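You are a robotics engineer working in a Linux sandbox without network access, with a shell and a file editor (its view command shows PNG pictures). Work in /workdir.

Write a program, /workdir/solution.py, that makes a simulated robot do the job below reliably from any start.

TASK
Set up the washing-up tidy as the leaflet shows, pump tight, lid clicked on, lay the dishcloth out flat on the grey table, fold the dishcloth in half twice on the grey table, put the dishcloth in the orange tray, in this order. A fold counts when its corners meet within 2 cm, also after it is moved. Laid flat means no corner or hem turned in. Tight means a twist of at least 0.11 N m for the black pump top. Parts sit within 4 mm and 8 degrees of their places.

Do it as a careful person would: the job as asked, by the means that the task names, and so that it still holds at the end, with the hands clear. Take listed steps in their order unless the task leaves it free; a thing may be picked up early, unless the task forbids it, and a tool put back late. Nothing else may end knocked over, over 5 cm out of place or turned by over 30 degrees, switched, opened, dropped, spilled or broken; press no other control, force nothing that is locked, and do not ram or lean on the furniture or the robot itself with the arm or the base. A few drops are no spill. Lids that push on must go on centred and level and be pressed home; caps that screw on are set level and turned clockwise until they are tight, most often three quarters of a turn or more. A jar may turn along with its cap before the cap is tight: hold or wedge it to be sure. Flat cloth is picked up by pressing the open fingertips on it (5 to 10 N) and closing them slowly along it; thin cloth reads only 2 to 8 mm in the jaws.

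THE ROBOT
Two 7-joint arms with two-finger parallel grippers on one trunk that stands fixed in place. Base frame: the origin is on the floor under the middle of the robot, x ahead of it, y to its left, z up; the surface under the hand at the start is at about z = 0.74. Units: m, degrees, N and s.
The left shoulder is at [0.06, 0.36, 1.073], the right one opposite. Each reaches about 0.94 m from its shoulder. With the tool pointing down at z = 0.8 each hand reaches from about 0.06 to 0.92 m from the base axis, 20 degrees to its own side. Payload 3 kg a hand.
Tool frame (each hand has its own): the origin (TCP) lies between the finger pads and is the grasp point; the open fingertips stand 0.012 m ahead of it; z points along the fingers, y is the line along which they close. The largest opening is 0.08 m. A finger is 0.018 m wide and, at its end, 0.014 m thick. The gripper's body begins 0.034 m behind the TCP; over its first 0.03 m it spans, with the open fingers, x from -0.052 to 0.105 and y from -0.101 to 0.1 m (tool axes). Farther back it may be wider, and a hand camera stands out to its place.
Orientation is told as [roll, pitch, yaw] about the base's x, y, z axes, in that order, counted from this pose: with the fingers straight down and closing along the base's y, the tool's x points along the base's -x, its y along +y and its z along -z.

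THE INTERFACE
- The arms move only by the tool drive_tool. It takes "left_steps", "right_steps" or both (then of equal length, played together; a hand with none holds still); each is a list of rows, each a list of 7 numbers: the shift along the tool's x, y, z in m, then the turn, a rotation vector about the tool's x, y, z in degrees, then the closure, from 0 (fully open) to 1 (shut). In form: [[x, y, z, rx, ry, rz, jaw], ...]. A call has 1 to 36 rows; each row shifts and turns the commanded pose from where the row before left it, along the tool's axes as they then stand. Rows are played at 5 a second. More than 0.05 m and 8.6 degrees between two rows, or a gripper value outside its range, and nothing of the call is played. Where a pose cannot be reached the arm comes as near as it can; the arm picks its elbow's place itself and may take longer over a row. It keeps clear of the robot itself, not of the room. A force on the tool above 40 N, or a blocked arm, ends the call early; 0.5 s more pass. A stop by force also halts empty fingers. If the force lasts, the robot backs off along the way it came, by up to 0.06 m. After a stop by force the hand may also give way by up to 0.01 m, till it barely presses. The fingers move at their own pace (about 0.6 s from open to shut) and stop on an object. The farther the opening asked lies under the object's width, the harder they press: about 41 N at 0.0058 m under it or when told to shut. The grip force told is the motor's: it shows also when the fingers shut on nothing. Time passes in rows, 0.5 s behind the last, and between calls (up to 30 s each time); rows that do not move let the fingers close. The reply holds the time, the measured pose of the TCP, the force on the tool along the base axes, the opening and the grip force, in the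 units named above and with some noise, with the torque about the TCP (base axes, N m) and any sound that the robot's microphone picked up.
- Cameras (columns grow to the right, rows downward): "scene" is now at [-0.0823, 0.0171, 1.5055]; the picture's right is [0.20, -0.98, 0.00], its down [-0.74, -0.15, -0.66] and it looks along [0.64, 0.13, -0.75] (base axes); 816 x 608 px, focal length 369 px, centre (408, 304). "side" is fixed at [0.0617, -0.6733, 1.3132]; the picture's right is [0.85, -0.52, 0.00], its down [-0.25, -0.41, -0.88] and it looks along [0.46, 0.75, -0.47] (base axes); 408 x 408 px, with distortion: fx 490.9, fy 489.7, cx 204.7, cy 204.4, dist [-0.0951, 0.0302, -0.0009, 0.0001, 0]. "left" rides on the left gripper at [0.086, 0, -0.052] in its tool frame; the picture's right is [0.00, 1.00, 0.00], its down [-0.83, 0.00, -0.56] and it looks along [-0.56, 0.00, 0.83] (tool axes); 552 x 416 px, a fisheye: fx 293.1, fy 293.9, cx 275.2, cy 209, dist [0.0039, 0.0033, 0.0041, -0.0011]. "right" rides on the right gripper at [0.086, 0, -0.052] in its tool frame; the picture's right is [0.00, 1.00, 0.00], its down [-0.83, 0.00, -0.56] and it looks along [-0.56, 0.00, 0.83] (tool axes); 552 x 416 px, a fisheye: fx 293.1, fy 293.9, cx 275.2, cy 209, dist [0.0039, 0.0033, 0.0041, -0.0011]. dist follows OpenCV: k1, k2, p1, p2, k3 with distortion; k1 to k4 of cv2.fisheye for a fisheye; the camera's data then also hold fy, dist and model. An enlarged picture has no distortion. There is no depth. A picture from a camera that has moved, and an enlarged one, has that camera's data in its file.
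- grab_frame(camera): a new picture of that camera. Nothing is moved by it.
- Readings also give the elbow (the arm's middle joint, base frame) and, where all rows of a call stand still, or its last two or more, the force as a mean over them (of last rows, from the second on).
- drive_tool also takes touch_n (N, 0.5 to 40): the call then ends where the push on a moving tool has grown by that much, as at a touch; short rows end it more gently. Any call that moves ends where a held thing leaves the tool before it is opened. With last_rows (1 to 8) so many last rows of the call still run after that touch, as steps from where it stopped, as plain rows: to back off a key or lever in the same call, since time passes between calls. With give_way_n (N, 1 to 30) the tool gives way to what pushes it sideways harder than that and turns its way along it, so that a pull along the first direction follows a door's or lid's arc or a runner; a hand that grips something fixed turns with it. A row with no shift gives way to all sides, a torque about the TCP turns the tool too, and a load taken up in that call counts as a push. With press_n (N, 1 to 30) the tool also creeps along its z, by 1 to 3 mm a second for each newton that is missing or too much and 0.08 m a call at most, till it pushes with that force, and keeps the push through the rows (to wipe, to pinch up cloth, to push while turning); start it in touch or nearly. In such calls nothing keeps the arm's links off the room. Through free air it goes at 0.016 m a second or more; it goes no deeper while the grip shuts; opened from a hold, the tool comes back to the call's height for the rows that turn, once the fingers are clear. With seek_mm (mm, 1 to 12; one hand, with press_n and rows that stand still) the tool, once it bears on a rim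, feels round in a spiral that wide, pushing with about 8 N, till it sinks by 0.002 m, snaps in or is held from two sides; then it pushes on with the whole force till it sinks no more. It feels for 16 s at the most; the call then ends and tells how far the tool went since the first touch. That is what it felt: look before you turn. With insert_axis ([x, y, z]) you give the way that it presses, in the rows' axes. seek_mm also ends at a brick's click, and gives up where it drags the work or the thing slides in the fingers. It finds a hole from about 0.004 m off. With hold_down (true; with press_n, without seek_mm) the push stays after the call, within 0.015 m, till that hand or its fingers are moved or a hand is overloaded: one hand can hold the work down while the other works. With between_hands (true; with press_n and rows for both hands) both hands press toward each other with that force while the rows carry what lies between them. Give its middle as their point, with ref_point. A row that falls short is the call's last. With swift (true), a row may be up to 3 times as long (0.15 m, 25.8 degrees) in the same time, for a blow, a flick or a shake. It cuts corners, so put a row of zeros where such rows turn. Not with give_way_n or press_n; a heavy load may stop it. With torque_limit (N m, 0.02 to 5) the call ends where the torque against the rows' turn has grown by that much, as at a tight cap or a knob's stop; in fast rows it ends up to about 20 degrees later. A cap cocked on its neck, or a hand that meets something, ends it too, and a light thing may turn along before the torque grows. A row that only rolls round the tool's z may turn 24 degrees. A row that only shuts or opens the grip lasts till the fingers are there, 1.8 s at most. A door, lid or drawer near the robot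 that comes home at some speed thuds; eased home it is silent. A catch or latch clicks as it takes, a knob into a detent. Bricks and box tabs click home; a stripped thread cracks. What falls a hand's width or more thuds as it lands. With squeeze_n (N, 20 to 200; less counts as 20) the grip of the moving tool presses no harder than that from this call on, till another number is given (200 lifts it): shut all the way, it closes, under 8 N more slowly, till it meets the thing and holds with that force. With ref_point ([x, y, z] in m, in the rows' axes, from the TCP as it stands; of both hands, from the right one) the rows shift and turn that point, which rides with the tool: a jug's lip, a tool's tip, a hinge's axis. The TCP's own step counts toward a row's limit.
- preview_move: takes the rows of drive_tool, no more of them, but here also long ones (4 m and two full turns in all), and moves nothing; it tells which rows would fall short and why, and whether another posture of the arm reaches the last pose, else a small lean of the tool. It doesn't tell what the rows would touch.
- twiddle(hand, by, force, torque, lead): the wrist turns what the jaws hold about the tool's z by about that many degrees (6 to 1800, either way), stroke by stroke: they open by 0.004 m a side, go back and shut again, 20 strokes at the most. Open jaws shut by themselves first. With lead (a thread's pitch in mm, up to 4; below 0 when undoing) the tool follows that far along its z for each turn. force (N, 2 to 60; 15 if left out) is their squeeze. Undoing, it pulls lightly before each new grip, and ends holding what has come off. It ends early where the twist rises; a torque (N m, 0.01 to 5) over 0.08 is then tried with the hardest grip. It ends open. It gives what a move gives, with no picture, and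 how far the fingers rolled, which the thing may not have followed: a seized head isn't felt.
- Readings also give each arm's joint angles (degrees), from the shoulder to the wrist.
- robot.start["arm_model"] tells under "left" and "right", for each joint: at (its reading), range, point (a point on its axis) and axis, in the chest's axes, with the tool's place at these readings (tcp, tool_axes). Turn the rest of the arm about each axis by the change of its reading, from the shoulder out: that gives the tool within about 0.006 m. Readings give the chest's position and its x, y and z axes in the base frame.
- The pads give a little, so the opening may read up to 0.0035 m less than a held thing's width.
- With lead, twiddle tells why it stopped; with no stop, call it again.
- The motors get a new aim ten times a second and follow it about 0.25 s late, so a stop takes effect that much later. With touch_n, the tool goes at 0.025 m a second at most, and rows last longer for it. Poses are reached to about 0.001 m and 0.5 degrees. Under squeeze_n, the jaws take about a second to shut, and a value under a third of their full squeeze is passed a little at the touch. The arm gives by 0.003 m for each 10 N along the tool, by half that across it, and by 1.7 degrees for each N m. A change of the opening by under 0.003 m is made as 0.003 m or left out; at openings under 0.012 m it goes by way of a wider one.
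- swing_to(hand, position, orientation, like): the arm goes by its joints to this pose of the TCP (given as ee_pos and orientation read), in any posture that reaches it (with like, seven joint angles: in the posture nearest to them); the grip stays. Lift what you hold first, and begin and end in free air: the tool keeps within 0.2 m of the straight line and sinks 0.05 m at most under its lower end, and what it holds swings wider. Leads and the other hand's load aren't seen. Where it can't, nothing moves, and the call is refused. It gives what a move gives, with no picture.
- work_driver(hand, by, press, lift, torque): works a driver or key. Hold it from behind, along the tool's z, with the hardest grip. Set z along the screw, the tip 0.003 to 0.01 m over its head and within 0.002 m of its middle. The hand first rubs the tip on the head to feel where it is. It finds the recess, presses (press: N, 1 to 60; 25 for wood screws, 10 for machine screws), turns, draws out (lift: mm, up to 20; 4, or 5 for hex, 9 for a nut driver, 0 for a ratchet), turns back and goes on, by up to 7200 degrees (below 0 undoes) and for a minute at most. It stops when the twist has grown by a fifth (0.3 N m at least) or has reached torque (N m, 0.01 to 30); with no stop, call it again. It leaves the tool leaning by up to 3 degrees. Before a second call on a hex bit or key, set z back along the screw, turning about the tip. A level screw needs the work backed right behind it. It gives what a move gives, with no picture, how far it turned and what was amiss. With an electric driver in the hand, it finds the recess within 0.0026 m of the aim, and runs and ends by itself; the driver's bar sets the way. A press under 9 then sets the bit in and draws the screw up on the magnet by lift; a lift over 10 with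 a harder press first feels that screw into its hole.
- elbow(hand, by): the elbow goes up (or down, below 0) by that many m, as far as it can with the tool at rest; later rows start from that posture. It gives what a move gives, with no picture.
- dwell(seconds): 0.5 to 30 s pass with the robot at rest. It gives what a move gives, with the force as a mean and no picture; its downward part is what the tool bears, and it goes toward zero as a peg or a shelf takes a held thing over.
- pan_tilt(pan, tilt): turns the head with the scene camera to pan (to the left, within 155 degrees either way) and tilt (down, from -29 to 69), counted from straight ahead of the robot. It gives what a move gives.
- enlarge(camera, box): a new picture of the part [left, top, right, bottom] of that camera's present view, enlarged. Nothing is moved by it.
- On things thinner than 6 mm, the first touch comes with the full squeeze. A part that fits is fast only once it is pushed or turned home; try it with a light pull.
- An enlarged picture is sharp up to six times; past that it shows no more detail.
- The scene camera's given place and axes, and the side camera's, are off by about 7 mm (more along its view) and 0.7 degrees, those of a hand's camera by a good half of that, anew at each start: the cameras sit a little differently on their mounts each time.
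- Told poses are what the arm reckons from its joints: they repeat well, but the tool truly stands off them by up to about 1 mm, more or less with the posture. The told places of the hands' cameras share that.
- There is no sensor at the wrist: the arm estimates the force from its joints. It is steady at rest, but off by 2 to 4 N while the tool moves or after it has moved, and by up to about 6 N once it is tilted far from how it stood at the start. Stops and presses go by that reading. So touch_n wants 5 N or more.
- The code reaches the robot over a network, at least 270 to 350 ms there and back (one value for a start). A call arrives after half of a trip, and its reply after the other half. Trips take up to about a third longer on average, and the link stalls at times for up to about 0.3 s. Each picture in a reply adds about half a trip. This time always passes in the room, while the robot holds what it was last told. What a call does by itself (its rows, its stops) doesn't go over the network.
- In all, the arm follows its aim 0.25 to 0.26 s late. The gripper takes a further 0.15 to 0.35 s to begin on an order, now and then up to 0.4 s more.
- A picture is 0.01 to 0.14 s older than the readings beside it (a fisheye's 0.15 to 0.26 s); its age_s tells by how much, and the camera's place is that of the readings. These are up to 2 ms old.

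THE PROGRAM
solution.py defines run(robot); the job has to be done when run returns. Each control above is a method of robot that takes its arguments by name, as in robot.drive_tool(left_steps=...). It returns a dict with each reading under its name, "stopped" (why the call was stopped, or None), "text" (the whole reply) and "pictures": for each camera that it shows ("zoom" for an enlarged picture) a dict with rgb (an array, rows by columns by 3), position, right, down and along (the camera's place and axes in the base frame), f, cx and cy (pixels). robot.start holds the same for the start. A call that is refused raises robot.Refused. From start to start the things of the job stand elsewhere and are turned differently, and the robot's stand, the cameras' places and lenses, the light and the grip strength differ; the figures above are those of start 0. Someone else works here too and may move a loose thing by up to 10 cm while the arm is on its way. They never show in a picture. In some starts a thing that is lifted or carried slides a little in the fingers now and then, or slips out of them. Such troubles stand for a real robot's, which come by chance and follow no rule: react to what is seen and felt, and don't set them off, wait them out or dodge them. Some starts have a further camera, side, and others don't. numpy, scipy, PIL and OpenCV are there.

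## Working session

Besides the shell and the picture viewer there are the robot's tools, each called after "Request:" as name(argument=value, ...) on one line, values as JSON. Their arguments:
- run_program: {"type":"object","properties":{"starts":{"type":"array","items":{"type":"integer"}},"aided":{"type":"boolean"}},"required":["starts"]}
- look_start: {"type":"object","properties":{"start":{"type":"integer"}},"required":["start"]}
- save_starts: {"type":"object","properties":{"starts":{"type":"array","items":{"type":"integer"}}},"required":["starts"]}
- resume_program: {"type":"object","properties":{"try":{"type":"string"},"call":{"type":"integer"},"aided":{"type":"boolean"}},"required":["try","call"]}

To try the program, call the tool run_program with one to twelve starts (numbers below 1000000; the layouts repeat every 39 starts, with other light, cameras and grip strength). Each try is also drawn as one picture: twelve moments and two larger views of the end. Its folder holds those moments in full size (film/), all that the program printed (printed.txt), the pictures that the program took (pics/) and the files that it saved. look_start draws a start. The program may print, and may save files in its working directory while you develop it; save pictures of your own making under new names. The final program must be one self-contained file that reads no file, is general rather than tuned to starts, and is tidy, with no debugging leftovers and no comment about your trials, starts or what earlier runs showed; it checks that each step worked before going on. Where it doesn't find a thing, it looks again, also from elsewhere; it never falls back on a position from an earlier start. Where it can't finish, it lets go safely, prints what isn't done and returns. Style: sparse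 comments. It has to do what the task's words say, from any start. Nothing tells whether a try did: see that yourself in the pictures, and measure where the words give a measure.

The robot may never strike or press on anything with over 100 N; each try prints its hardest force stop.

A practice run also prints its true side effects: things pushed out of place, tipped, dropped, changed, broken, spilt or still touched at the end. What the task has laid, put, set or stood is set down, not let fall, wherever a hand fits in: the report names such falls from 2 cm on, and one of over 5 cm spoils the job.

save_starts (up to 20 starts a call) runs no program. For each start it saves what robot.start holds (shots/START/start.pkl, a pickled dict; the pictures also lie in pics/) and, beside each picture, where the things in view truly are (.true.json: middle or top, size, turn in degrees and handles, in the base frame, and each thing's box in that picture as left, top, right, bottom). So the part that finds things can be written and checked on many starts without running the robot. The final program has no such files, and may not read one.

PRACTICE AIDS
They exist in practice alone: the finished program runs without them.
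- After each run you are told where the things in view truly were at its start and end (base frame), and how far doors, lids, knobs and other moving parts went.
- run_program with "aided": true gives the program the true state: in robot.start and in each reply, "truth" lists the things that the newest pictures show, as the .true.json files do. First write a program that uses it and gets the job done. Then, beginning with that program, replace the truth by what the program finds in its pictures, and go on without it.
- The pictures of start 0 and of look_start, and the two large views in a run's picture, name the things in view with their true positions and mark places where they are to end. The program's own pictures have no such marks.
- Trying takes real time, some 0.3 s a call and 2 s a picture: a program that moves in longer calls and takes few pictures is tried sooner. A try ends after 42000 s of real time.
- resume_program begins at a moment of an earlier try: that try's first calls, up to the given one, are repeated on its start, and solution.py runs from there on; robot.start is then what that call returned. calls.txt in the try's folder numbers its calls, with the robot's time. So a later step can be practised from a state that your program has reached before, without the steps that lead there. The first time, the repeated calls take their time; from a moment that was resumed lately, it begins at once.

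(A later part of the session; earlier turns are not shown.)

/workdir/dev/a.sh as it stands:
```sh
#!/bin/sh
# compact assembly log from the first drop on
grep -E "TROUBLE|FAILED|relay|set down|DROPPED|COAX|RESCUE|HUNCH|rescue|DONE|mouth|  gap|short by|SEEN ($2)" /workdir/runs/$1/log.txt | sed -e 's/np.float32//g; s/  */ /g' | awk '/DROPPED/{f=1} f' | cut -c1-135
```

Request:
run_program(starts=[4056,4057,4058,4060,4061,4062,4063,4064,4066,4068,4071,4073], aided=true)

```text
start 4056: the program ran to its end; ended at 837 s after 261 calls; force stops 0; side effects: none; picture: runs/048_start4056/film.png
truly, at the start (base frame, m): tidy base middle [0.737, 0.398, 0.751], turned 91.0 degrees; brown soap bottle middle [0.527, 0.503, 0.789], turned 24.0 degrees; brush dish middle [0.478, 0.295, 0.754], turned 95.0 degrees; steel tin middle [0.61, 0.525, 0.777], turned -11.0 degrees; round pot brush middle [0.485, 0.383, 0.772], turned 107.0 degrees; black pump top middle [0.606, 0.327, 0.754], turned -64.0 degrees; wooden tin lid middle [0.639, 0.242, 0.748], turned -25.0 degrees; dishcloth middle [0.654, 0.066, 0.756], its own corners [[0.624, 0.073, 0.741], [0.607, 0.003, 0.748], [0.685, -0.021, 0.741], [0.691, 0.191, 0.741]], 28% lying open; grey table top [0.748, 0.14, 0.74], turned -90.0 degrees; tray top [0.556, -0.181, 0.744], turned -96.0 degrees; pump block middle [0.589, 0.421, 0.768], turned -72.0 degrees; orange tray middle [0.556, -0.181, 0.751], turned -96.0 degrees
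truly, at the end (base frame, m): tidy base middle [0.737, 0.398, 0.751], turned 91.0 degrees; brown soap bottle middle [0.601, 0.568, 0.765], turned -81.0 degrees; brush dish middle [0.478, 0.295, 0.754], turned 95.0 degrees; steel tin middle [0.612, 0.522, 0.777], turned -38.0 degrees; round pot brush middle [0.485, 0.383, 0.772], turned 107.0 degrees; black pump top middle [0.606, 0.327, 0.754], turned -64.0 degrees; wooden tin lid middle [0.639, 0.242, 0.748], turned -25.0 degrees; dishcloth middle [0.654, 0.066, 0.756], its own corners [[0.624, 0.073, 0.741], [0.607, 0.003, 0.748], [0.685, -0.021, 0.741], [0.691, 0.191, 0.741]], 28% lying open; grey table top [0.748, 0.14, 0.74], turned -90.0 degrees; tray top [0.556, -0.181, 0.744], turned -96.0 degrees; pump block middle [0.589, 0.421, 0.768], turned -72.0 degrees
Not done: setting up the tidy; laying out, folding and stowing the dishcloth (the bottle cannot be reached).
corners apart 212 mm, open 0.28

start 4057: the program ran to its end; ended at 970 s after 409 calls; force stops 0; side effects: none; picture: runs/048_start4057/film.png
truly, at the start (base frame, m): tidy base middle [0.639, 0.334, 0.751], turned -78.0 degrees; brown soap bottle middle [0.508, 0.442, 0.789], turned -70.0 degrees; brush dish middle [0.359, 0.332, 0.754], turned -24.0 degrees; steel tin middle [0.583, 0.498, 0.777], turned -160.0 degrees; round pot brush middle [0.335, 0.472, 0.772], turned 103.0 degrees; black pump top middle [0.469, 0.185, 0.754], turned 125.0 degrees; wooden tin lid middle [0.37, 0.124, 0.748], turned 59.0 degrees; dishcloth middle [0.548, 0.036, 0.758], its own corners [[0.511, 0.053, 0.741], [0.495, -0.03, 0.761], [0.538, -0.049, 0.741], [0.661, 0.138, 0.741]], 30% lying open; grey table top [0.648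, 0.09, 0.74], turned -90.0 degrees; tray top [0.573, -0.156, 0.744], turned -101.0 degrees; pump block middle [0.507, 0.358, 0.768], turned -121.0 degrees; orange tray middle [0.573, -0.156, 0.751], turned -101.0 degrees; tidy leaflet middle [0.875, 0.281, 0.873], turned -91.0 degrees
truly, at the end (base frame, m): tidy base middle [0.639, 0.334, 0.751], turned -78.0 degrees; brown soap bottle middle [0.624, 0.403, 0.795], turned -29.0 degrees; brush dish middle [0.638, 0.332, 0.76], turned -133.0 degrees; steel tin middle [0.653, 0.264, 0.783], turned 123.0 degrees; round pot brush middle [0.638, 0.332, 0.782], turned 43.0 degrees; black pump top middle [0.615, 0.401, 0.827], turned -77.0 degrees; wooden tin lid middle [0.653, 0.264, 0.823], turned 128.0 degrees; dishcloth middle [0.548, 0.036, 0.758], its own corners [[0.511, 0.053, 0.741], [0.495, -0.03, 0.761], [0.538, -0.049, 0.741], [0.661, 0.138, 0.741]], 30% lying open; grey table top [0.648, 0.09, 0.74], turned -90.0 degrees; tray top [0.573, -0.156, 0.744], turned -101.0 degrees; pump block middle [0.507, 0.357, 0.768], turned -119.0 degrees; drip stand insert middle [0.774, -0.635, 0.937], turned -90.0 degrees; drip stand middle [0.779, -0.635, 0.926], turned -90.0 degrees
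The tidy is set up and the folded dishcloth is in the tray.
corners apart 237 mm, open 0.30

start 4058: the program ran to its end; ended at 905 s after 389 calls; force stops 0; side effects: none; picture: runs/048_start4058/film.png
truly, at the start (base frame, m): tidy base middle [0.664, 0.339, 0.751], turned -96.0 degrees; brown soap bottle middle [0.444, 0.458, 0.789], turned 160.0 degrees; brush dish middle [0.369, 0.359, 0.754], turned -142.0 degrees; steel tin middle [0.556, 0.473, 0.777], turned -24.0 degrees; round pot brush middle [0.386, 0.166, 0.772], turned -106.0 degrees; black pump top middle [0.487, 0.263, 0.754], turned -42.0 degrees; wooden tin lid middle [0.338, 0.253, 0.748], turned -122.0 degrees; dishcloth middle [0.565, 0.037, 0.757], its own corners [[0.536, 0.033, 0.741], [0.512, -0.031, 0.762], [0.579, -0.066, 0.741], [0.676, 0.149, 0.741]], 35% lying open; grey table top [0.648, 0.09, 0.74], turned -90.0 degrees; tray top [0.625, -0.177, 0.744], turned -104.0 degrees; pump block middle [0.536, 0.373, 0.768], turned -77.0 degrees; orange tray middle [0.625, -0.177, 0.751], turned -104.0 degrees
truly, at the end (base frame, m): tidy base middle [0.663, 0.339, 0.751], turned -96.0 degrees; brown soap bottle middle [0.671, 0.409, 0.795], turned 16.0 degrees; brush dish middle [0.664, 0.339, 0.76], turned -114.0 degrees; steel tin middle [0.657, 0.269, 0.783], turned 175.0 degrees; round pot brush middle [0.664, 0.338, 0.782], turned -112.0 degrees; black pump top middle [0.662, 0.41, 0.827], turned -98.0 degrees; wooden tin lid middle [0.657, 0.269, 0.823], turned -42.0 degrees; dishcloth middle [0.565, 0.037, 0.757], its own corners [[0.536, 0.033, 0.741], [0.512, -0.031, 0.762], [0.579, -0.066, 0.741], [0.676, 0.149, 0.741]], 35% lying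 open; grey table top [0.648, 0.09, 0.74], turned -90.0 degrees; tray top [0.625, -0.177, 0.744], turned -104.0 degrees; pump block middle [0.537, 0.373, 0.768], turned -76.0 degrees; drip stand insert middle [0.774, -0.635, 0.937], turned -90.0 degrees; drip stand middle [0.779, -0.635, 0.926], turned -90.0 degrees
The tidy is set up and the folded dishcloth is in the tray.
corners apart 244 mm, open 0.35

start 4060: the program ran to its end; ended at 2808 s after 970 calls; force stops 0; side effects: none; picture: runs/048_start4060/film.png
truly, at the start (base frame, m): tidy base middle [0.759, 0.449, 0.751], turned 121.0 degrees; brown soap bottle middle [0.608, 0.539, 0.789], turned -74.0 degrees; brush dish middle [0.462, 0.564, 0.754], turned -55.0 degrees; steel tin middle [0.585, 0.318, 0.777], turned -85.0 degrees; round pot brush middle [0.532, 0.446, 0.772], turned -2.0 degrees; black pump top middle [0.434, 0.436, 0.754], turned -164.0 degrees; wooden tin lid middle [0.506, 0.298, 0.748], turned -26.0 degrees; dishcloth middle [0.666, 0.116, 0.757], its own corners [[0.64, 0.136, 0.741], [0.625, 0.034, 0.764], [0.656, 0.018, 0.752], [0.768, 0.213, 0.741]], 30% lying open; grey table top [0.748, 0.19, 0.74], turned -90.0 degrees; tray top [0.574, -0.051, 0.744], turned -97.0 degrees; orange tray middle [0.574, -0.051, 0.751], turned -97.0 degrees; pump block middle [0.624, 0.462, 0.768], turned -72.0 degrees
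truly, at the end (base frame, m): tidy base middle [0.758, 0.45, 0.751], turned 120.0 degrees; brown soap bottle middle [0.793, 0.389, 0.795], turned -12.0 degrees; brush dish middle [0.759, 0.451, 0.76], turned -31.0 degrees; steel tin middle [0.698, 0.489, 0.799], turned -86.0 degrees; round pot brush middle [0.758, 0.45, 0.782], turned 44.0 degrees; black pump top middle [0.801, 0.394, 0.827], turned 121.0 degrees; wooden tin lid middle [0.506, 0.298, 0.748], turned -26.0 degrees; dishcloth middle [0.666, 0.116, 0.757], its own corners [[0.64, 0.136, 0.741], [0.625, 0.034, 0.764], [0.656, 0.018, 0.752], [0.768, 0.213, 0.741]], 30% lying open; grey table top [0.748, 0.19, 0.74], turned -90.0 degrees; tray top [0.574, -0.051, 0.744], turned -97.0 degrees; pump block middle [0.624, 0.462, 0.768], turned -71.0 degrees
Not done: setting up the tidy; laying out, folding and stowing the dishcloth (the grip on the tin has missed).
corners apart 230 mm, open 0.30

start 4061: the program ran to its end; ended at 1453 s after 613 calls; force stops 0; side effects: none; picture: runs/048_start4061/film.png
truly, at the start (base frame, m): tidy base middle [0.697, 0.333, 0.751], turned 71.0 degrees; brown soap bottle middle [0.64, 0.515, 0.789], turned -145.0 degrees; brush dish middle [0.395, 0.522, 0.754], turned 77.0 degrees; steel tin middle [0.413, 0.235, 0.777], turned -12.0 degrees; round pot brush middle [0.429, 0.337, 0.772], turned 83.0 degrees; black pump top middle [0.511, 0.507, 0.754], turned 51.0 degrees; wooden tin lid middle [0.572, 0.243, 0.748], turned 114.0 degrees; dishcloth middle [0.655, 0.064, 0.758], its own corners [[0.624, 0.071, 0.741], [0.581, 0.01, 0.746], [0.639, -0.007, 0.75], [0.664, 0.117, 0.759]], 25% lying open; grey table top [0.698, 0.14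, 0.74], turned -90.0 degrees; tray top [0.642, -0.127, 0.744], turned -72.0 degrees; pump block middle [0.551, 0.363, 0.768], turned -121.0 degrees; orange tray middle [0.642, -0.127, 0.751], turned -72.0 degrees
truly, at the end (base frame, m): tidy base middle [0.694, 0.335, 0.751], turned 71.0 degrees; brown soap bottle middle [0.672, 0.27, 0.795], turned 116.0 degrees; brush dish middle [0.694, 0.334, 0.76], turned -58.0 degrees; steel tin middle [0.476, 0.234, 0.762], turned 90.0 degrees; round pot brush middle [0.696, 0.335, 0.782], turned 124.0 degrees; black pump top middle [0.68, 0.269, 0.827], turned 80.0 degrees; wooden tin lid middle [0.437, 0.236, 0.763], turned -95.0 degrees; dishcloth middle [0.655, 0.064, 0.758], its own corners [[0.624, 0.071, 0.741], [0.581, 0.01, 0.746], [0.639, -0.007, 0.75], [0.664, 0.117, 0.759]], 25% lying open; grey table top [0.698, 0.14, 0.74], turned -90.0 degrees; tray top [0.642, -0.127, 0.744], turned -72.0 degrees; pump block middle [0.55, 0.362, 0.768], turned -120.0 degrees
Not done: setting up the tidy; laying out, folding and stowing the dishcloth (cannot find the lid).
corners apart 136 mm, open 0.25

start 4062: the program ran to its end; ended at 930 s after 369 calls; force stops 0; side effects: st brush on the floor; picture: runs/048_start4062/film.png
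truly, at the start (base frame, m): tidy base middle [0.712, 0.293, 0.751], turned 89.0 degrees; brown soap bottle middle [0.718, 0.522, 0.789], turned 74.0 degrees; brush dish middle [0.611, 0.445, 0.754], turned 25.0 degrees; steel tin middle [0.447, 0.201, 0.777], turned -145.0 degrees; round pot brush middle [0.613, 0.196, 0.772], turned -21.0 degrees; black pump top middle [0.418, 0.46, 0.754], turned 96.0 degrees; wooden tin lid middle [0.605, 0.279, 0.748], turned -152.0 degrees; dishcloth middle [0.592, 0.031, 0.759], its own corners [[0.576, 0.046, 0.741], [0.542, -0.019, 0.768], [0.567, -0.038, 0.808], [0.712, 0.112, 0.745]], 21% lying open; grey table top [0.698, 0.09, 0.74], turned -90.0 degrees; tray top [0.551, -0.172, 0.744], turned -82.0 degrees; pump block middle [0.527, 0.359, 0.768], turned -111.0 degrees; orange tray middle [0.551, -0.172, 0.751], turned -82.0 degrees
truly, at the end (base frame, m): tidy base middle [0.712, 0.293, 0.751], turned 89.0 degrees; brown soap bottle middle [0.712, 0.224, 0.795], turned -160.0 degrees; brush dish middle [0.71, 0.292, 0.768], turned 65.0 degrees; steel tin middle [0.447, 0.201, 0.777], turned -145.0 degrees; round pot brush middle [0.302, 0.054, 0.032], turned 84.0 degrees; black pump top middle [0.72, 0.223, 0.827], turned 88.0 degrees; wooden tin lid middle [0.605, 0.279, 0.748], turned -152.0 degrees; dishcloth middle [0.592, 0.031, 0.759], its own corners [[0.576, 0.046, 0.741], [0.543, -0.019, 0.768], [0.567, -0.038, 0.808], [0.712, 0.112, 0.746]], 21% lying open; grey table top [0.698, 0.09, 0.74], turned -90.0 degrees; tray top [0.551, -0.172, 0.744], turned -82.0 degrees; pump block middle [0.535, 0.422, 0.768], turned -82.0 degrees
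Not done: setting up the tidy; laying out, folding and stowing the dishcloth (cannot find the brush).
corners apart 218 mm, open 0.21

start 4063: the program ran to its end; ended at 2781 s after 1129 calls; force stops 0; side effects: none; picture: runs/048_start4063/film.png
truly, at the start (base frame, m): tidy base middle [0.7, 0.364, 0.751], turned -76.0 degrees; brown soap bottle middle [0.577, 0.482, 0.789], turned 6.0 degrees; brush dish middle [0.472, 0.481, 0.754], turned -88.0 degrees; steel tin middle [0.418, 0.559, 0.777], turned -31.0 degrees; round pot brush middle [0.426, 0.353, 0.772], turned -134.0 degrees; black pump top middle [0.541, 0.243, 0.754], turned -145.0 degrees; wooden tin lid middle [0.389, 0.453, 0.748], turned -166.0 degrees; dishcloth middle [0.634, 0.075, 0.758], its own corners [[0.61, 0.084, 0.741], [0.593, 0.035, 0.759], [0.62, -0.008, 0.748], [0.717, 0.128, 0.741]], 26% lying open; grey table top [0.698, 0.14, 0.74], turned -90.0 degrees; tray top [0.586, -0.132, 0.744], turned -70.0 degrees; pump block middle [0.507, 0.405, 0.768], turned -107.0 degrees; orange tray middle [0.586, -0.132, 0.751], turned -70.0 degrees
truly, at the end (base frame, m): tidy base middle [0.701, 0.363, 0.751], turned -76.0 degrees; brown soap bottle middle [0.684, 0.43, 0.795], turned -111.0 degrees; brush dish middle [0.702, 0.363, 0.76], turned 102.0 degrees; steel tin middle [0.418, 0.559, 0.777], turned -31.0 degrees; round pot brush middle [0.428, 0.35, 0.772], turned -139.0 degrees; black pump top middle [0.676, 0.428, 0.827], turned -77.0 degrees; wooden tin lid middle [0.389, 0.453, 0.748], turned -166.0 degrees; dishcloth middle [0.634, 0.075, 0.758], its own corners [[0.61, 0.084, 0.741], [0.593, 0.035, 0.759], [0.62, -0.008, 0.748],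 [0.717, 0.128, 0.741]], 26% lying open; grey table top [0.698, 0.14, 0.74], turned -90.0 degrees; tray top [0.586, -0.132, 0.744], turned -70.0 degrees; pump block middle [0.506, 0.401, 0.768], turned -102.0 degrees
Not done: setting up the tidy; laying out, folding and stowing the dishcloth (the brush does not go into its place).
corners apart 167 mm, open 0.26

start 4064: the program ran to its end; ended at 996 s after 404 calls; force stops 0; side effects: none; picture: runs/048_start4064/film.png
truly, at the start (base frame, m): tidy base middle [0.582, 0.363, 0.751], turned -89.0 degrees; brown soap bottle middle [0.399, 0.317, 0.789], turned -4.0 degrees; brush dish middle [0.425, 0.515, 0.754], turned 67.0 degrees; steel tin middle [0.49, 0.336, 0.777], turned -170.0 degrees; round pot brush middle [0.52, 0.562, 0.772], turned -44.0 degrees; black pump top middle [0.376, 0.184, 0.754], turned -11.0 degrees; wooden tin lid middle [0.335, 0.511, 0.748], turned -103.0 degrees; dishcloth middle [0.504, 0.096, 0.755], its own corners [[0.478, 0.106, 0.741], [0.466, -0.003, 0.741], [0.48, 0.009, 0.744], [0.603, 0.208, 0.741]], 27% lying open; grey table top [0.598, 0.14, 0.74], turned -90.0 degrees; tray top [0.434, -0.174, 0.744], turned -92.0 degrees; pump block middle [0.481, 0.427, 0.768], turned -70.0 degrees; tidy leaflet middle [0.803, 0.337, 0.873], turned -86.0 degrees; orange tray middle [0.434, -0.174, 0.751], turned -92.0 degrees
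truly, at the end (base frame, m): tidy base middle [0.583, 0.363, 0.751], turned -89.0 degrees; brown soap bottle middle [0.583, 0.432, 0.795], turned 51.0 degrees; brush dish middle [0.584, 0.364, 0.76], turned 67.0 degrees; steel tin middle [0.583, 0.293, 0.783], turned -150.0 degrees; round pot brush middle [0.584, 0.364, 0.782], turned 161.0 degrees; black pump top middle [0.574, 0.433, 0.827], turned -93.0 degrees; wooden tin lid middle [0.583, 0.293, 0.823], turned -61.0 degrees; dishcloth middle [0.504, 0.096, 0.755], its own corners [[0.478, 0.106, 0.741], [0.466, -0.003, 0.741], [0.48, 0.009, 0.744], [0.603, 0.208, 0.741]], 27% lying open; grey table top [0.598, 0.14, 0.74], turned -90.0 degrees; tray top [0.434, -0.174, 0.744], turned -92.0 degrees; pump block middle [0.481, 0.427, 0.768], turned -70.0 degrees; drip stand insert middle [0.724, -0.585, 0.937], turned -90.0 degrees; drip stand middle [0.729, -0.585, 0.926], turned -90.0 degrees
The tidy is set up and the folded dishcloth is in the tray.
corners apart 252 mm, open 0.27

start 4066: the program ran to its end; ended at 546 s after 171 calls; force stops 0; side effects: none; picture: runs/048_start4066/film.png
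truly, at the start (base frame, m): tidy base middle [0.68, 0.413, 0.751], turned -90.0 degrees; brown soap bottle middle [0.567, 0.46, 0.789], turned 0.0 degrees; brush dish middle [0.511, 0.246, 0.754], turned -95.0 degrees; steel tin middle [0.5, 0.352, 0.777], turned -94.0 degrees; round pot brush middle [0.474, 0.457, 0.772], turned -112.0 degrees; black pump top middle [0.57, 0.336, 0.791], turned -66.0 degrees; wooden tin lid middle [0.333, 0.266, 0.748], turned -1.0 degrees; dishcloth middle [0.57, 0.122, 0.756], its own corners [[0.524, 0.119, 0.741], [0.516, 0.036, 0.773], [0.576, 0.04, 0.741], [0.58, 0.194, 0.751]], 30% lying open; grey table top [0.648, 0.14, 0.74], turned -90.0 degrees; tray top [0.569, -0.138, 0.744], turned -90.0 degrees; orange tray middle [0.569, -0.138, 0.751], turned -90.0 degrees; pump block middle [0.578, 0.339, 0.768], turned -66.0 degrees; tidy leaflet middle [0.876, 0.314, 0.873], turned -95.0 degrees
truly, at the end (base frame, m): tidy base middle [0.68, 0.413, 0.751], turned -90.0 degrees; brown soap bottle middle [0.753, 0.501, 0.773], turned -157.0 degrees; brush dish middle [0.511, 0.246, 0.754], turned -95.0 degrees; steel tin middle [0.5, 0.352, 0.777], turned -94.0 degrees; round pot brush middle [0.474, 0.457, 0.772], turned -112.0 degrees; black pump top middle [0.57, 0.336, 0.791], turned -66.0 degrees; wooden tin lid middle [0.333, 0.266, 0.748], turned -1.0 degrees; dishcloth middle [0.57, 0.122, 0.756], its own corners [[0.524, 0.119, 0.741], [0.516, 0.036, 0.773], [0.576, 0.04, 0.741], [0.58, 0.194, 0.751]], 30% lying open; grey table top [0.648, 0.14, 0.74], turned -90.0 degrees; tray top [0.569, -0.138, 0.744], turned -90.0 degrees; pump block middle [0.578, 0.339, 0.768], turned -66.0 degrees; drip stand insert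 middle [0.774, -0.585, 0.937], turned -90.0 degrees; drip stand middle [0.779, -0.585, 0.926], turned -90.0 degrees
Not done: setting up the tidy; laying out, folding and stowing the dishcloth (the bottle is not where it was).
corners apart 172 mm, open 0.30

start 4068: the program ran to its end; ended at 2642 s after 916 calls; force stops 0; side effects: none; picture: runs/048_start4068/film.png
truly, at the start (base frame, m): tidy base middle [0.853, 0.324, 0.751], turned -102.0 degrees; brown soap bottle middle [0.731, 0.196, 0.789], turned -6.0 degrees; brush dish middle [0.604, 0.437, 0.754], turned -142.0 degrees; steel tin middle [0.695, 0.278, 0.777], turned 84.0 degrees; round pot brush middle [0.512, 0.339, 0.772], turned 118.0 degrees; black pump top middle [0.479, 0.454, 0.754], turned 133.0 degrees; wooden tin lid middle [0.7, 0.418, 0.748], turned 18.0 degrees; dishcloth middle [0.739, 0.025, 0.761], its own corners [[0.711, 0.038, 0.741], [0.708, -0.05, 0.765], [0.737, -0.059, 0.76], [0.767, 0.116, 0.745]], 20% lying open; grey table top [0.798, 0.09, 0.74], turned -90.0 degrees; tray top [0.66, -0.208, 0.744], turned -94.0 degrees; pump block middle [0.561, 0.242, 0.768], turned -108.0 degrees; orange tray middle [0.66, -0.208, 0.751], turned -94.0 degrees
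truly, at the end (base frame, m): tidy base middle [0.853, 0.324, 0.751], turned -102.0 degrees; brown soap bottle middle [0.868, 0.392, 0.795], turned -61.0 degrees; brush dish middle [0.854, 0.325, 0.76], turned 158.0 degrees; steel tin middle [0.603, 0.313, 0.777], turned 54.0 degrees; round pot brush middle [0.855, 0.324, 0.782], turned 134.0 degrees; black pump top middle [0.859, 0.394, 0.827], turned -102.0 degrees; wooden tin lid middle [0.7, 0.418, 0.748], turned 18.0 degrees; dishcloth middle [0.739, 0.025, 0.761], its own corners [[0.711, 0.038, 0.741], [0.708, -0.05, 0.765], [0.737, -0.059, 0.76], [0.767, 0.116, 0.745]], 20% lying open; grey table top [0.798, 0.09, 0.74], turned -90.0 degrees; tray top [0.66, -0.208, 0.744], turned -94.0 degrees; pump block middle [0.561, 0.242, 0.768], turned -108.0 degrees
Not done: setting up the tidy; laying out, folding and stowing the dishcloth (the grip on the tin has missed).
corners apart 178 mm, open 0.20

start 4071: the program ran to its end; ended at 1264 s after 386 calls; force stops 0; side effects: none; picture: runs/048_start4071/film.png
truly, at the start (base frame, m): tidy base middle [0.658, 0.422, 0.751], turned 93.0 degrees; brown soap bottle middle [0.677, 0.209, 0.789], turned 122.0 degrees; brush dish middle [0.359, 0.453, 0.754], turned -62.0 degrees; steel tin middle [0.353, 0.243, 0.777], turned -118.0 degrees; round pot brush middle [0.458, 0.33, 0.772], turned 173.0 degrees; black pump top middle [0.532, 0.362, 0.791], turned -72.0 degrees; wooden tin lid middle [0.568, 0.229, 0.748], turned -129.0 degrees; dishcloth middle [0.588, -0.006, 0.758], its own corners [[0.544, 0.007, 0.741], [0.516, -0.059, 0.758], [0.601, -0.106, 0.745], [0.689, 0.097, 0.741]], 32% lying open; grey table top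 [0.648, 0.09, 0.74], turned -90.0 degrees; tray top [0.559, -0.179, 0.744], turned -90.0 degrees; orange tray middle [0.559, -0.179, 0.751], turned -90.0 degrees; pump block middle [0.54, 0.364, 0.768], turned -72.0 degrees
truly, at the end (base frame, m): tidy base middle [0.658, 0.422, 0.751], turned 93.0 degrees; brown soap bottle middle [0.662, 0.352, 0.795], turned 85.0 degrees; brush dish middle [0.359, 0.453, 0.754], turned -62.0 degrees; steel tin middle [0.353, 0.243, 0.777], turned -118.0 degrees; round pot brush middle [0.458, 0.33, 0.772], turned 173.0 degrees; black pump top middle [0.551, 0.523, 0.761], turned 136.0 degrees; wooden tin lid middle [0.568, 0.229, 0.748], turned -129.0 degrees; dishcloth middle [0.588, -0.006, 0.758], its own corners [[0.544, 0.007, 0.741], [0.516, -0.059, 0.758], [0.601, -0.106, 0.745], [0.689, 0.097, 0.741]], 32% lying open; grey table top [0.648, 0.09, 0.74], turned -90.0 degrees; tray top [0.559, -0.179, 0.744], turned -90.0 degrees; pump block middle [0.539, 0.364, 0.768], turned -73.0 degrees; drip stand insert middle [0.774, -0.635, 0.937], turned -90.0 degrees; drip stand middle [0.779, -0.635, 0.926], turned -90.0 degrees
Not done: setting up the tidy; laying out, folding and stowing the dishcloth (the pump cannot be reached).
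corners apart 234 mm, open 0.32

start 4073: the program ran to its end; ended at 1032 s after 301 calls; force stops 0; side effects: none; picture: runs/048_start4073/film.png
truly, at the start (base frame, m): tidy base middle [0.679, 0.396, 0.751], turned 104.0 degrees; brown soap bottle middle [0.528, 0.462, 0.789], turned -7.0 degrees; brush dish middle [0.318, 0.277, 0.754], turned -31.0 degrees; steel tin middle [0.395, 0.103, 0.777], turned -40.0 degrees; round pot brush middle [0.444, 0.362, 0.772], turned 146.0 degrees; black pump top middle [0.482, 0.205, 0.754], turned 92.0 degrees; wooden tin lid middle [0.649, 0.223, 0.748], turned -105.0 degrees; dishcloth middle [0.573, 0.032, 0.757], its own corners [[0.546, 0.046, 0.741], [0.51, -0.003, 0.765], [0.583, -0.063, 0.742], [0.655, 0.14, 0.744]], 30% lying open; grey table top [0.648, 0.09, 0.74], turned -90.0 degrees; tray top [0.549, -0.167, 0.744], turned -94.0 degrees; pump block middle [0.557, 0.357, 0.768], turned -89.0 degrees; orange tray middle [0.549, -0.167, 0.751], turned -94.0 degrees
truly, at the end (base frame, m): tidy base middle [0.679, 0.396, 0.751], turned 104.0 degrees; brown soap bottle middle [0.493, 0.522, 0.765], turned 100.0 degrees; brush dish middle [0.318, 0.277, 0.754], turned -31.0 degrees; steel tin middle [0.395, 0.103, 0.777], turned -40.0 degrees; round pot brush middle [0.444, 0.362, 0.772], turned 146.0 degrees; black pump top middle [0.482, 0.205, 0.754], turned 92.0 degrees; wooden tin lid middle [0.649, 0.223, 0.748], turned -105.0 degrees; dishcloth middle [0.573, 0.032, 0.757], its own corners [[0.546, 0.046, 0.741], [0.51, -0.003, 0.765], [0.583, -0.063, 0.742], [0.655, 0.14, 0.744]], 30% lying open; grey table top [0.648, 0.09, 0.74], turned -90.0 degrees; tray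 top [0.549, -0.167, 0.744], turned -94.0 degrees; pump block middle [0.557, 0.357, 0.768], turned -89.0 degrees; drip stand insert middle [0.774, -0.635, 0.937], turned -90.0 degrees; drip stand middle [0.779, -0.635, 0.926], turned -90.0 degrees
Not done: setting up the tidy; laying out, folding and stowing the dishcloth (the bottle cannot be reached).
corners apart 215 mm, open 0.30
```

```bash
cd /workdir; for s in 4056 4073 4066; do echo == $s; sh dev/a.sh 048_start$s bottle | grep -v "short by" | cut -c1-125 | head -26; done
```

```text
== 4056
DROPPED bottle in lift [0.5276 0.5035 0.9325]
TROUBLE dropped bottle
 SEEN bottle fit 1.03 at [0.5523 0.5537 0.765 ] yaw 11 err [-48.7 -14.3] true yaw -81 tilt 90 foot 0.735
 rescue failed there is no free way for the left arm
TROUBLE the bottle cannot be reached
 SEEN bottle fit 1.06 at [0.5526 0.554 0.765 ] yaw 10 err [-48.4 -14. ] true yaw -81 tilt 90 foot 0.735
 rescue failed there is no free way for the left arm
TROUBLE the bottle cannot be reached
 SEEN bottle fit 1.04 at [0.5528 0.5541 0.765 ] yaw 10 err [-48.2 -13.9] true yaw -81 tilt 90 foot 0.735
 rescue failed there is no free way for the left arm
 SEEN bottle fit 1.04 at [0.5526 0.5535 0.765 ] yaw 11 err [-48.4 -14.5] true yaw -81 tilt 90 foot 0.735
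 rescue failed there is no free way for the left arm
TROUBLE the bottle cannot be reached
 SEEN bottle fit 1.04 at [0.5523 0.5536 0.765 ] yaw 11 err [-48.7 -14.4] true yaw -81 tilt 90 foot 0.735
 rescue failed there is no free way for the left arm
 SEEN bottle fit 1.04 at [0.5524 0.5537 0.765 ] yaw 11 err [-48.6 -14.3] true yaw -81 tilt 90 foot 0.735
 rescue failed there is no free way for the left arm
TROUBLE the bottle cannot be reached
 SEEN bottle fit 1.05 at [0.5527 0.554 0.765 ] yaw 11 err [-48.3 -14. ] true yaw -81 tilt 90 foot 0.735
 rescue failed there is no free way for the left arm
 SEEN bottle fit 1.03 at [0.5527 0.554 0.765 ] yaw 10 err [-48.3 -14. ] true yaw -81 tilt 90 foot 0.735
 rescue failed there is no free way for the left arm
TROUBLE the bottle cannot be reached
 SEEN bottle fit 1.04 at [0.5526 0.5536 0.765 ] yaw 11 err [-48.4 -14.4] true yaw -81 tilt 90 foot 0.735
 rescue failed there is no free way for the left arm
 SEEN bottle fit 1.03 at [0.5525 0.5539 0.765 ] yaw 10 err [-48.5 -14.1] true yaw -81 tilt 90 foot 0.735
== 4073
DROPPED bottle in lift [0.5271 0.4631 0.9335]
TROUBLE dropped bottle
 SEEN bottle fit 1.21 at [0.5298 0.4997 0.765 ] yaw 11 err [-47.2 -13.3] true yaw -79 tilt 90 foot 0.732
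COAX bottle [0.5786 0.5089 0.79 ] [-0.058 -0.0155 0. ] 1.5
TROUBLE the bottle cannot be reached
 SEEN bottle fit 1.20 at [0.5229 0.5015 0.765 ] yaw 12 err [-46.1 -14.5] true yaw -76 tilt 91 foot 0.728
COAX bottle [0.5715 0.5117 0.79 ] [-0.06 0. 0. ] 2.8
TROUBLE the bottle cannot be reached
 SEEN bottle fit 1.18 at [0.4672 0.5065 0.765 ] yaw 12 err [-45.8 -14.5] true yaw -79 tilt 90 foot 0.730
COAX bottle [0.5157 0.5169 0.79 ] [-0.03 -0.052 0. ] -0.8
TROUBLE the bottle cannot be reached
 SEEN bottle fit 1.22 at [0.4631 0.5009 0.765 ] yaw 11 err [-46.9 -13.1] true yaw -80 tilt 90 foot 0.735
COAX bottle [0.5118 0.5103 0.79 ] [ 0.0155 -0.058 0. ] 1.5
TROUBLE the bottle cannot be reached
 SEEN bottle fit 1.23 at [0.466 0.4936 0.765 ] yaw 11 err [-47. -13.4] true yaw -80 tilt 90 foot 0.735
COAX bottle [0.5148 0.5029 0.79 ] [ 0.03 -0.052 0. ] -0.8
 SEEN bottle fit 1.21 at [0.467 0.5045 0.765 ] yaw 11 err [-47. -13.5] true yaw -80 tilt 90 foot 0.735
COAX bottle [0.5158 0.5138 0.79 ] [-0.0155 -0.058 0. ] -0.2
TROUBLE the bottle cannot be reached
 SEEN bottle fit 1.21 at [0.4613 0.5031 0.765 ] yaw 11 err [-46.7 -12.9] true yaw -80 tilt 90 foot 0.737
COAX bottle [0.5101 0.5126 0.79 ] [-0. -0.06 0. ] 1.1
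 SEEN bottle fit 1.23 at [0.4608 0.4909 0.765 ] yaw 10 err [-47.2 -12.1] true yaw -80 tilt 90 foot 0.730
COAX bottle [0.5096 0.4999 0.79 ] [-0.0424 -0.0424 0. ] -1.8
TROUBLE the bottle cannot be reached
 SEEN bottle fit 1.19 at [0.4524 0.4987 0.765 ] yaw 9 err [-47.6 -11.3] true yaw -82 tilt 90 foot 0.730
COAX bottle [0.5014 0.5068 0.79 ] [ 0.03 -0.052 0. ] 0.2
== 4066
DROPPED bottle in swing [0.6464 0.4762 0.934 ]
TROUBLE dropped bottle
 SEEN bottle fit 1.16 at [0.6799 0.4768 0.762 ] yaw 0 err [-73.1 -24.2] true yaw -157 tilt 116 foot 0.724
 SEEN bottle fit 0.39 at [0.6896 0.473 0.762 ] yaw 0 moved [ 9.7 -3.8] err [-63.4 -28. ] true yaw -157 tilt 116 foot 0.724
TROUBLE the bottle is not where it was
 SEEN bottle fit 1.27 at [0.6911 0.4878 0.746 ] yaw 0 err [-61.9 -13.2] true yaw -157 tilt 116 foot 0.724
 SEEN bottle fit 0.78 at [0.6805 0.5041 0.746 ] yaw 0 moved [-10.6 16.3] err [-72.5 3.1] true yaw -157 tilt 116 foot 0.724
TROUBLE the bottle is not where it was
 SEEN bottle fit 1.27 at [0.6914 0.4881 0.746 ] yaw 0 err [-61.6 -12.9] true yaw -157 tilt 116 foot 0.724
 SEEN bottle fit 0.78 at [0.6787 0.5032 0.746 ] yaw 0 moved [-12.7 15.1] err [-74.3 2.2] true yaw -157 tilt 116 foot 0.724
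TROUBLE the bottle is not where it was
 SEEN bottle fit 1.26 at [0.6912 0.4878 0.746 ] yaw 0 err [-61.8 -13.2] true yaw -157 tilt 116 foot 0.724
 SEEN bottle fit 0.69 at [0.6971 0.4791 0.746 ] yaw 0 moved [ 5.8 -8.7] err [-55.9 -21.9] true yaw -157 tilt 116 foot 0.724
TROUBLE the bottle is not where it was
 SEEN bottle fit 1.17 at [0.6796 0.4764 0.762 ] yaw 0 err [-73.4 -24.6] true yaw -157 tilt 116 foot 0.724
 SEEN bottle fit 0.73 at [0.6889 0.4934 0.762 ] yaw 0 moved [ 9.3 17. ] err [-64.1 -7.6] true yaw -157 tilt 116 foot 0.724
TROUBLE the bottle is not where it was
 SEEN bottle fit 1.24 at [0.691 0.4881 0.746 ] yaw 0 err [-62. -12.9] true yaw -157 tilt 116 foot 0.724
 SEEN bottle fit 0.68 at [0.7037 0.4731 0.746 ] yaw 0 moved [ 12.7 -14.9] err [-49.3 -27.9] true yaw -157 tilt 116 foot 0.724
TROUBLE the bottle is not where it was
 SEEN bottle fit 1.26 at [0.6919 0.488 0.746 ] yaw 0 err [-61.1 -13. ] true yaw -157 tilt 116 foot 0.724
 SEEN bottle fit 0.89 at [0.6904 0.4942 0.746 ] yaw 0 moved [-1.5 6.2] err [-62.6 -6.8] true yaw -157 tilt 116 foot 0.724
TROUBLE the bottle is not where it was
 SEEN bottle fit 1.25 at [0.6911 0.4879 0.746 ] yaw 0 err [-61.9 -13.1] true yaw -157 tilt 116 foot 0.724
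 SEEN bottle fit 0.61 at [0.7088 0.5005 0.746 ] yaw 0 moved [17.7 12.7] err [-44.2 -0.5] true yaw -157 tilt 116 foot 0.724
TROUBLE the bottle is not where it was
```

```bash
cd /workdir; grep -m1 -A9 "^COAX" runs/048_start4073/log.txt | cut -c1-170; grep -A7 "^COAX" runs/048_start4073/log.txt | sed -n '19,27p' | cut -c1-170; for s in 4060 4068 4061; do echo == $s; sh dev/a.sh 048_start$s tin | awk '/DROPPED tin/{f=1} f' | grep -v "short by" | cut -c1-125 | head -34; done
```

```text
COAX bottle [0.5786 0.5089 0.79  ] [-0.058  -0.0155  0.    ] 1.5
  #36 t117.7 drive[4] {'touch_n': 8} L[0.5889,0.5027,0.8286] o[-0.2,45.0,-60.0] F[1.1,-1.7,1.6] T[0.01,-0.01,0.21] g0.0000  
  #37 t120.0 drive[9] {'touch_n': 6} L[0.5884,0.503,0.8034] o[-0.1,45.0,-60.0] F[0.3,-1.3,1.9] T[-0.03,-0.16,-0.04] g0.0000 STOP:row 7 (left hand): touch 
   short by 0.0106
  #38 t121.0 drive[1]  L[0.5888,0.5029,0.8034] o[0.0,45.0,-59.9] F[-0.2,-2.2,6.3] T[0.01,-0.21,0.01] g0.0000  
  #39 t124.8 drive[15] {'touch_n': 14} L[0.5305,0.4866,0.8016] o[-0.1,45.0,-60.0] F[1.6,-1.1,2.2] T[-0.02,0.03,0.11] g0.0000  
  #40 t126.6 drive[5]  L[0.5307,0.4858,0.9251] o[-0.2,44.9,-60.1] F[0.4,-1.0,1.1] T[-0.08,-0.08,0.02] g0.0000  
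TROUBLE the bottle cannot be reached
  #41 t127.6 drive[1]  L[0.5308,0.4846,0.9262] o[-0.2,45.0,-60.0] F[0.9,-1.6,1.5] T[-0.15,-0.03,0.03] g0.0000  
  #42 t129.2 drive[1]  L[0.5307,0.4847,0.9262] o[-0.2,45.0,-60.0] F[0.9,-1.6,1.5] T[-0.14,-0.03,0.03] g0.0796  
COAX bottle [0.5157 0.5169 0.79  ] [-0.03  -0.052  0.   ] -0.8
  #68 t225.7 drive[4] {'touch_n': 8} L[0.5199,0.5163,0.8276] o[0.1,-29.8,99.7] F[1.3,-1.6,1.0] T[0.01,-0.06,0.14] g0.0000  
  #69 t228.0 drive[9] {'touch_n': 6} L[0.5199,0.5155,0.8032] o[0.1,-29.7,99.7] F[-0.7,-1.4,2.4] T[-0.06,-0.09,0.09] g0.0000 STOP:row 7 (left hand): touch 
   short by 0.0103
  #70 t229.0 drive[1]  L[0.52,0.5159,0.8032] o[0.0,-29.7,99.7] F[-3.7,-4.1,15.4] T[-0.02,-0.02,0.04] g0.0000  
  #71 t232.9 drive[15] {'touch_n': 14} L[0.4893,0.4637,0.8005] o[0.0,-30.0,100.0] F[-0.1,-1.3,1.5] T[-0.12,-0.05,0.02] g0.0000  
  #72 t234.7 drive[5]  L[0.4881,0.4628,0.9235] o[0.0,-29.8,100.0] F[0.5,-1.2,1.0] T[0.05,-0.09,0.08] g0.0000  
TROUBLE the bottle cannot be reached
--
== 4060
DROPPED tin in swing [0.6911 0.4668 0.922 ]
TROUBLE dropped tin
 SEEN tin fit 0.75 at [0.5746 0.0964 0.762 ] yaw 30 err [-123.4 -392.6] true yaw -86 tilt 0 foot 0.762
 HUNCH tin [0.7084 0.4999 0.74 ] along 130 score 0.84
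 SEEN tin fit 0.73 at [0.4259 0.0468 0.762 ] yaw 90 err [-272.1 -442.2] true yaw -86 tilt 0 foot 0.762
 HUNCH tin [0.7103 0.5144 0.74 ] along 62 score 0.89
 SEEN tin fit 1.20 at [0.4249 0.2666 0.762 ] yaw 90 err [-273.1 -222.4] true yaw -86 tilt 0 foot 0.762
 SEEN tin fit 9.00 at [0.4249 0.2667 0.762 ] yaw 90 err [-273.1 -222.3] true yaw -86 tilt 0 foot 0.762
 mouth light -0.02 rim -0.00 at 90 facing 0.62
 gap 0.0
TROUBLE the grip on the tin has missed
 SEEN tin fit 0.78 at [0.5748 0.0964 0.762 ] yaw 29 err [-123.2 -392.6] true yaw -86 tilt 0 foot 0.762
 HUNCH tin [0.7091 0.5002 0.74 ] along 126 score 0.83
 SEEN tin fit 0.72 at [0.426 0.0569 0.762 ] yaw 90 err [-272. -432.1] true yaw -86 tilt 0 foot 0.762
 HUNCH tin [0.7105 0.5142 0.74 ] along 63 score 0.88
 SEEN tin fit 1.23 at [0.4247 0.2537 0.762 ] yaw 90 err [-273.3 -235.3] true yaw -86 tilt 0 foot 0.762
 SEEN tin fit 9.00 at [0.4247 0.2532 0.762 ] yaw 90 err [-273.3 -235.8] true yaw -86 tilt 0 foot 0.762
 mouth light -0.02 rim -0.00 at 90 facing 0.62
 gap 0.0
TROUBLE the grip on the tin has missed
 SEEN tin fit 0.77 at [0.5738 0.0972 0.762 ] yaw 29 err [-124.2 -391.8] true yaw -86 tilt 0 foot 0.762
 HUNCH tin [0.7091 0.5006 0.74 ] along 123 score 0.84
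 SEEN tin fit 0.70 at [0.4261 0.0456 0.762 ] yaw 90 err [-271.9 -443.4] true yaw -86 tilt 0 foot 0.762
 HUNCH tin [0.711 0.5145 0.74 ] along 63 score 0.89
 SEEN tin fit 1.22 at [0.4249 0.2422 0.762 ] yaw 90 err [-273.1 -246.8] true yaw -86 tilt 0 foot 0.762
 SEEN tin fit 9.00 at [0.4251 0.2423 0.762 ] yaw 90 err [-272.9 -246.7] true yaw -86 tilt 0 foot 0.762
 mouth light 0.06 rim -0.00 at 90 facing 0.62
 gap 0.0
TROUBLE the grip on the tin has missed
 SEEN tin fit 0.75 at [0.5747 0.0965 0.762 ] yaw 30 err [-123.3 -392.5] true yaw -86 tilt 0 foot 0.762
 HUNCH tin [0.709 0.5005 0.74 ] along 130 score 0.84
 SEEN tin fit 0.70 at [0.4263 0.0467 0.762 ] yaw 90 err [-271.7 -442.3] true yaw -86 tilt 0 foot 0.762
 HUNCH tin [0.7105 0.5147 0.74 ] along 65 score 0.89
 SEEN tin fit 1.20 at [0.4251 0.2425 0.762 ] yaw 90 err [-272.9 -246.5] true yaw -86 tilt 0 foot 0.762
== 4068
DROPPED tin in lift [0.696 0.2764 0.9158]
TROUBLE dropped tin
 SEEN tin fit 0.74 at [0.4697 0.2024 0.762 ] yaw 90 err [-133.3 -110.6] true yaw 54 tilt 180 foot 0.740
 HUNCH tin [0.867 0.2162 0.74 ] along 90 score 0.01
 SEEN tin fit 0.84 at [ 0.6867 -0.0587 0.762 ] yaw 107 err [ 83.7 -371.7] true yaw 54 tilt 180 foot 0.740
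 HUNCH tin [0.8896 0.336 0.74 ] along 116 score 0.05
 SEEN tin fit 1.12 at [0.4723 0.1648 0.762 ] yaw 90 err [-130.7 -148.2] true yaw 54 tilt 180 foot 0.740
 SEEN tin fit 9.00 at [0.4725 0.1604 0.762 ] yaw 90 err [-130.5 -152.6] true yaw 54 tilt 180 foot 0.740
 mouth light -0.09 rim 0.00 at 90 facing 0.64
 gap 0.0
TROUBLE the grip on the tin has missed
 SEEN tin fit 0.73 at [0.4692 0.1612 0.762 ] yaw 90 err [-133.8 -151.8] true yaw 54 tilt 180 foot 0.740
 HUNCH tin [0.669 0.297 0.74 ] along 90 score 0.00
 SEEN tin fit 0.70 at [0.7517 0.068 0.74 ] yaw 0 err [ 148.7 -245. ] true yaw 54 tilt 180 foot 0.740
 HUNCH tin [0.8897 0.3374 0.74 ] along 113 score 0.05
 SEEN tin fit 1.21 at [0.4722 0.1591 0.762 ] yaw 90 err [-130.8 -153.9] true yaw 54 tilt 180 foot 0.740
 SEEN tin fit 9.00 at [0.4722 0.168 0.762 ] yaw 90 err [-130.8 -145. ] true yaw 54 tilt 180 foot 0.740
 mouth light -0.07 rim 0.00 at 90 facing 0.63
 gap 0.0
TROUBLE the grip on the tin has missed
 SEEN tin fit 0.72 at [0.4687 0.1078 0.762 ] yaw 90 err [-134.3 -205.2] true yaw 54 tilt 180 foot 0.740
 HUNCH tin [0.867 0.215 0.74 ] along 90 score 0.00
 SEEN tin fit 0.70 at [0.7513 0.0683 0.74 ] yaw 0 err [ 148.3 -244.7] true yaw 54 tilt 180 foot 0.740
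 HUNCH tin [0.8896 0.337 0.74 ] along -90 score 0.05
 SEEN tin fit 1.02 at [0.4725 0.2202 0.762 ] yaw 90 err [-130.5 -92.8] true yaw 54 tilt 180 foot 0.740
 SEEN tin fit 9.00 at [0.4726 0.2076 0.762 ] yaw 90 err [-130.4 -105.4] true yaw 54 tilt 180 foot 0.740
 mouth light -0.08 rim -0.14 at 90 facing 0.44
 gap 0.0
TROUBLE the grip on the tin has missed
 SEEN tin fit 0.74 at [0.4692 0.1616 0.762 ] yaw 89 err [-133.8 -151.4] true yaw 54 tilt 180 foot 0.740
 HUNCH tin [0.867 0.215 0.74 ] along 90 score 0.01
 SEEN tin fit 0.81 at [ 0.6868 -0.0586 0.762 ] yaw 107 err [ 83.8 -371.6] true yaw 54 tilt 180 foot 0.740
 HUNCH tin [0.8902 0.3343 0.74 ] along 99 score 0.06
 SEEN tin fit 1.07 at [0.4724 0.2072 0.762 ] yaw 90 err [-130.6 -105.8] true yaw 54 tilt 180 foot 0.740
== 4061
DROPPED tin in lift [0.4131 0.2349 0.8865]
TROUBLE dropped tin
 SEEN tin fit 0.82 at [0.8018 0.1027 0.762 ] yaw 89 err [425.8 -45.3] true yaw -23 tilt 90 foot 0.736
 HUNCH tin [0.7017 0.2493 0.74 ] along 70 score 0.04
 SEEN tin fit 1.29 at [0.3596 0.113 0.762 ] yaw 66 err [-16.4 -35. ] true yaw -23 tilt 90 foot 0.736
 SEEN tin fit 9.00 at [0.3596 0.1129 0.762 ] yaw 66 err [-16.4 -35.1] true yaw -23 tilt 90 foot 0.736
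 mouth light -0.54 rim 0.14 at 66 facing 0.63
 gap 0.0433
PLAN set down [0.6045 0.469 0.802 ] 1.2
 SEEN tin fit 2.16 at [0.6049 0.4682 0.74 ] yaw 0 err [-0.1 -0.8] true yaw 101 tilt 0 foot 0.740
 SEEN tin fit 1.29 at [0.6037 0.4684 0.74 ] yaw 0 moved [-1.2 0.1] err [-1.3 -0.6] true yaw 101 tilt 0 foot 0.740
 gap 0.0441
 SEEN tin well fit 0.94 at [0.7186 0.3992 0.74 ] yaw 0 moved [-0. -0.2] err [-0.3 -0.6] true yaw 70 tilt 0 foot 0.740
 SEEN tin fit 1.45 at [0.7192 0.3987 0.746 ] yaw -10 moved [ 0.3 -0.7] err [ 0.2 -1.3] true yaw 91 tilt 0 foot 0.746
 gap 0.0433
 SEEN tin fit 1.04 at [0.719 0.3992 0.746 ] yaw -10 moved [ 0.1 -0.2] err [-0. -0.8] true yaw 91 tilt 0 foot 0.746
TROUBLE the lid does not go into its place
 HUNCH lid [0.5731 0.2355 0.74 ] along 136 score 0.68
 HUNCH lid [0.5771 0.2466 0.74 ] along 135 score 0.73
 HUNCH lid [0.5733 0.2299 0.74 ] along -169 score 0.73
RESCUE lid [0.5771 0.2466 0.78 ] 3.4
 gap 0.0441
PLAN set down [0.5345 0.189 0.76 ] 1.6
 HUNCH lid [0.5292 0.1769 0.74 ] along -49 score 0.69
 HUNCH lid [0.5332 0.1886 0.74 ] along 103 score 0.72
 HUNCH lid [0.5287 0.1716 0.74 ] along -167 score 0.73
RESCUE lid [0.5287 0.1716 0.758 ] 2.7
 gap 0.0
COAX lid [0.5287 0.1716 0.7875] [-0.052 0.03 0. ] -8.9
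 HUNCH lid [0.5307 0.1622 0.74 ] along 135 score 0.70
 HUNCH lid [0.5343 0.1742 0.74 ] along 135 score 0.71
 HUNCH lid [0.5342 0.1648 0.74 ] along 160 score 0.44
RESCUE lid [0.5343 0.1742 0.78 ] 3.0
 gap 0.0433
```

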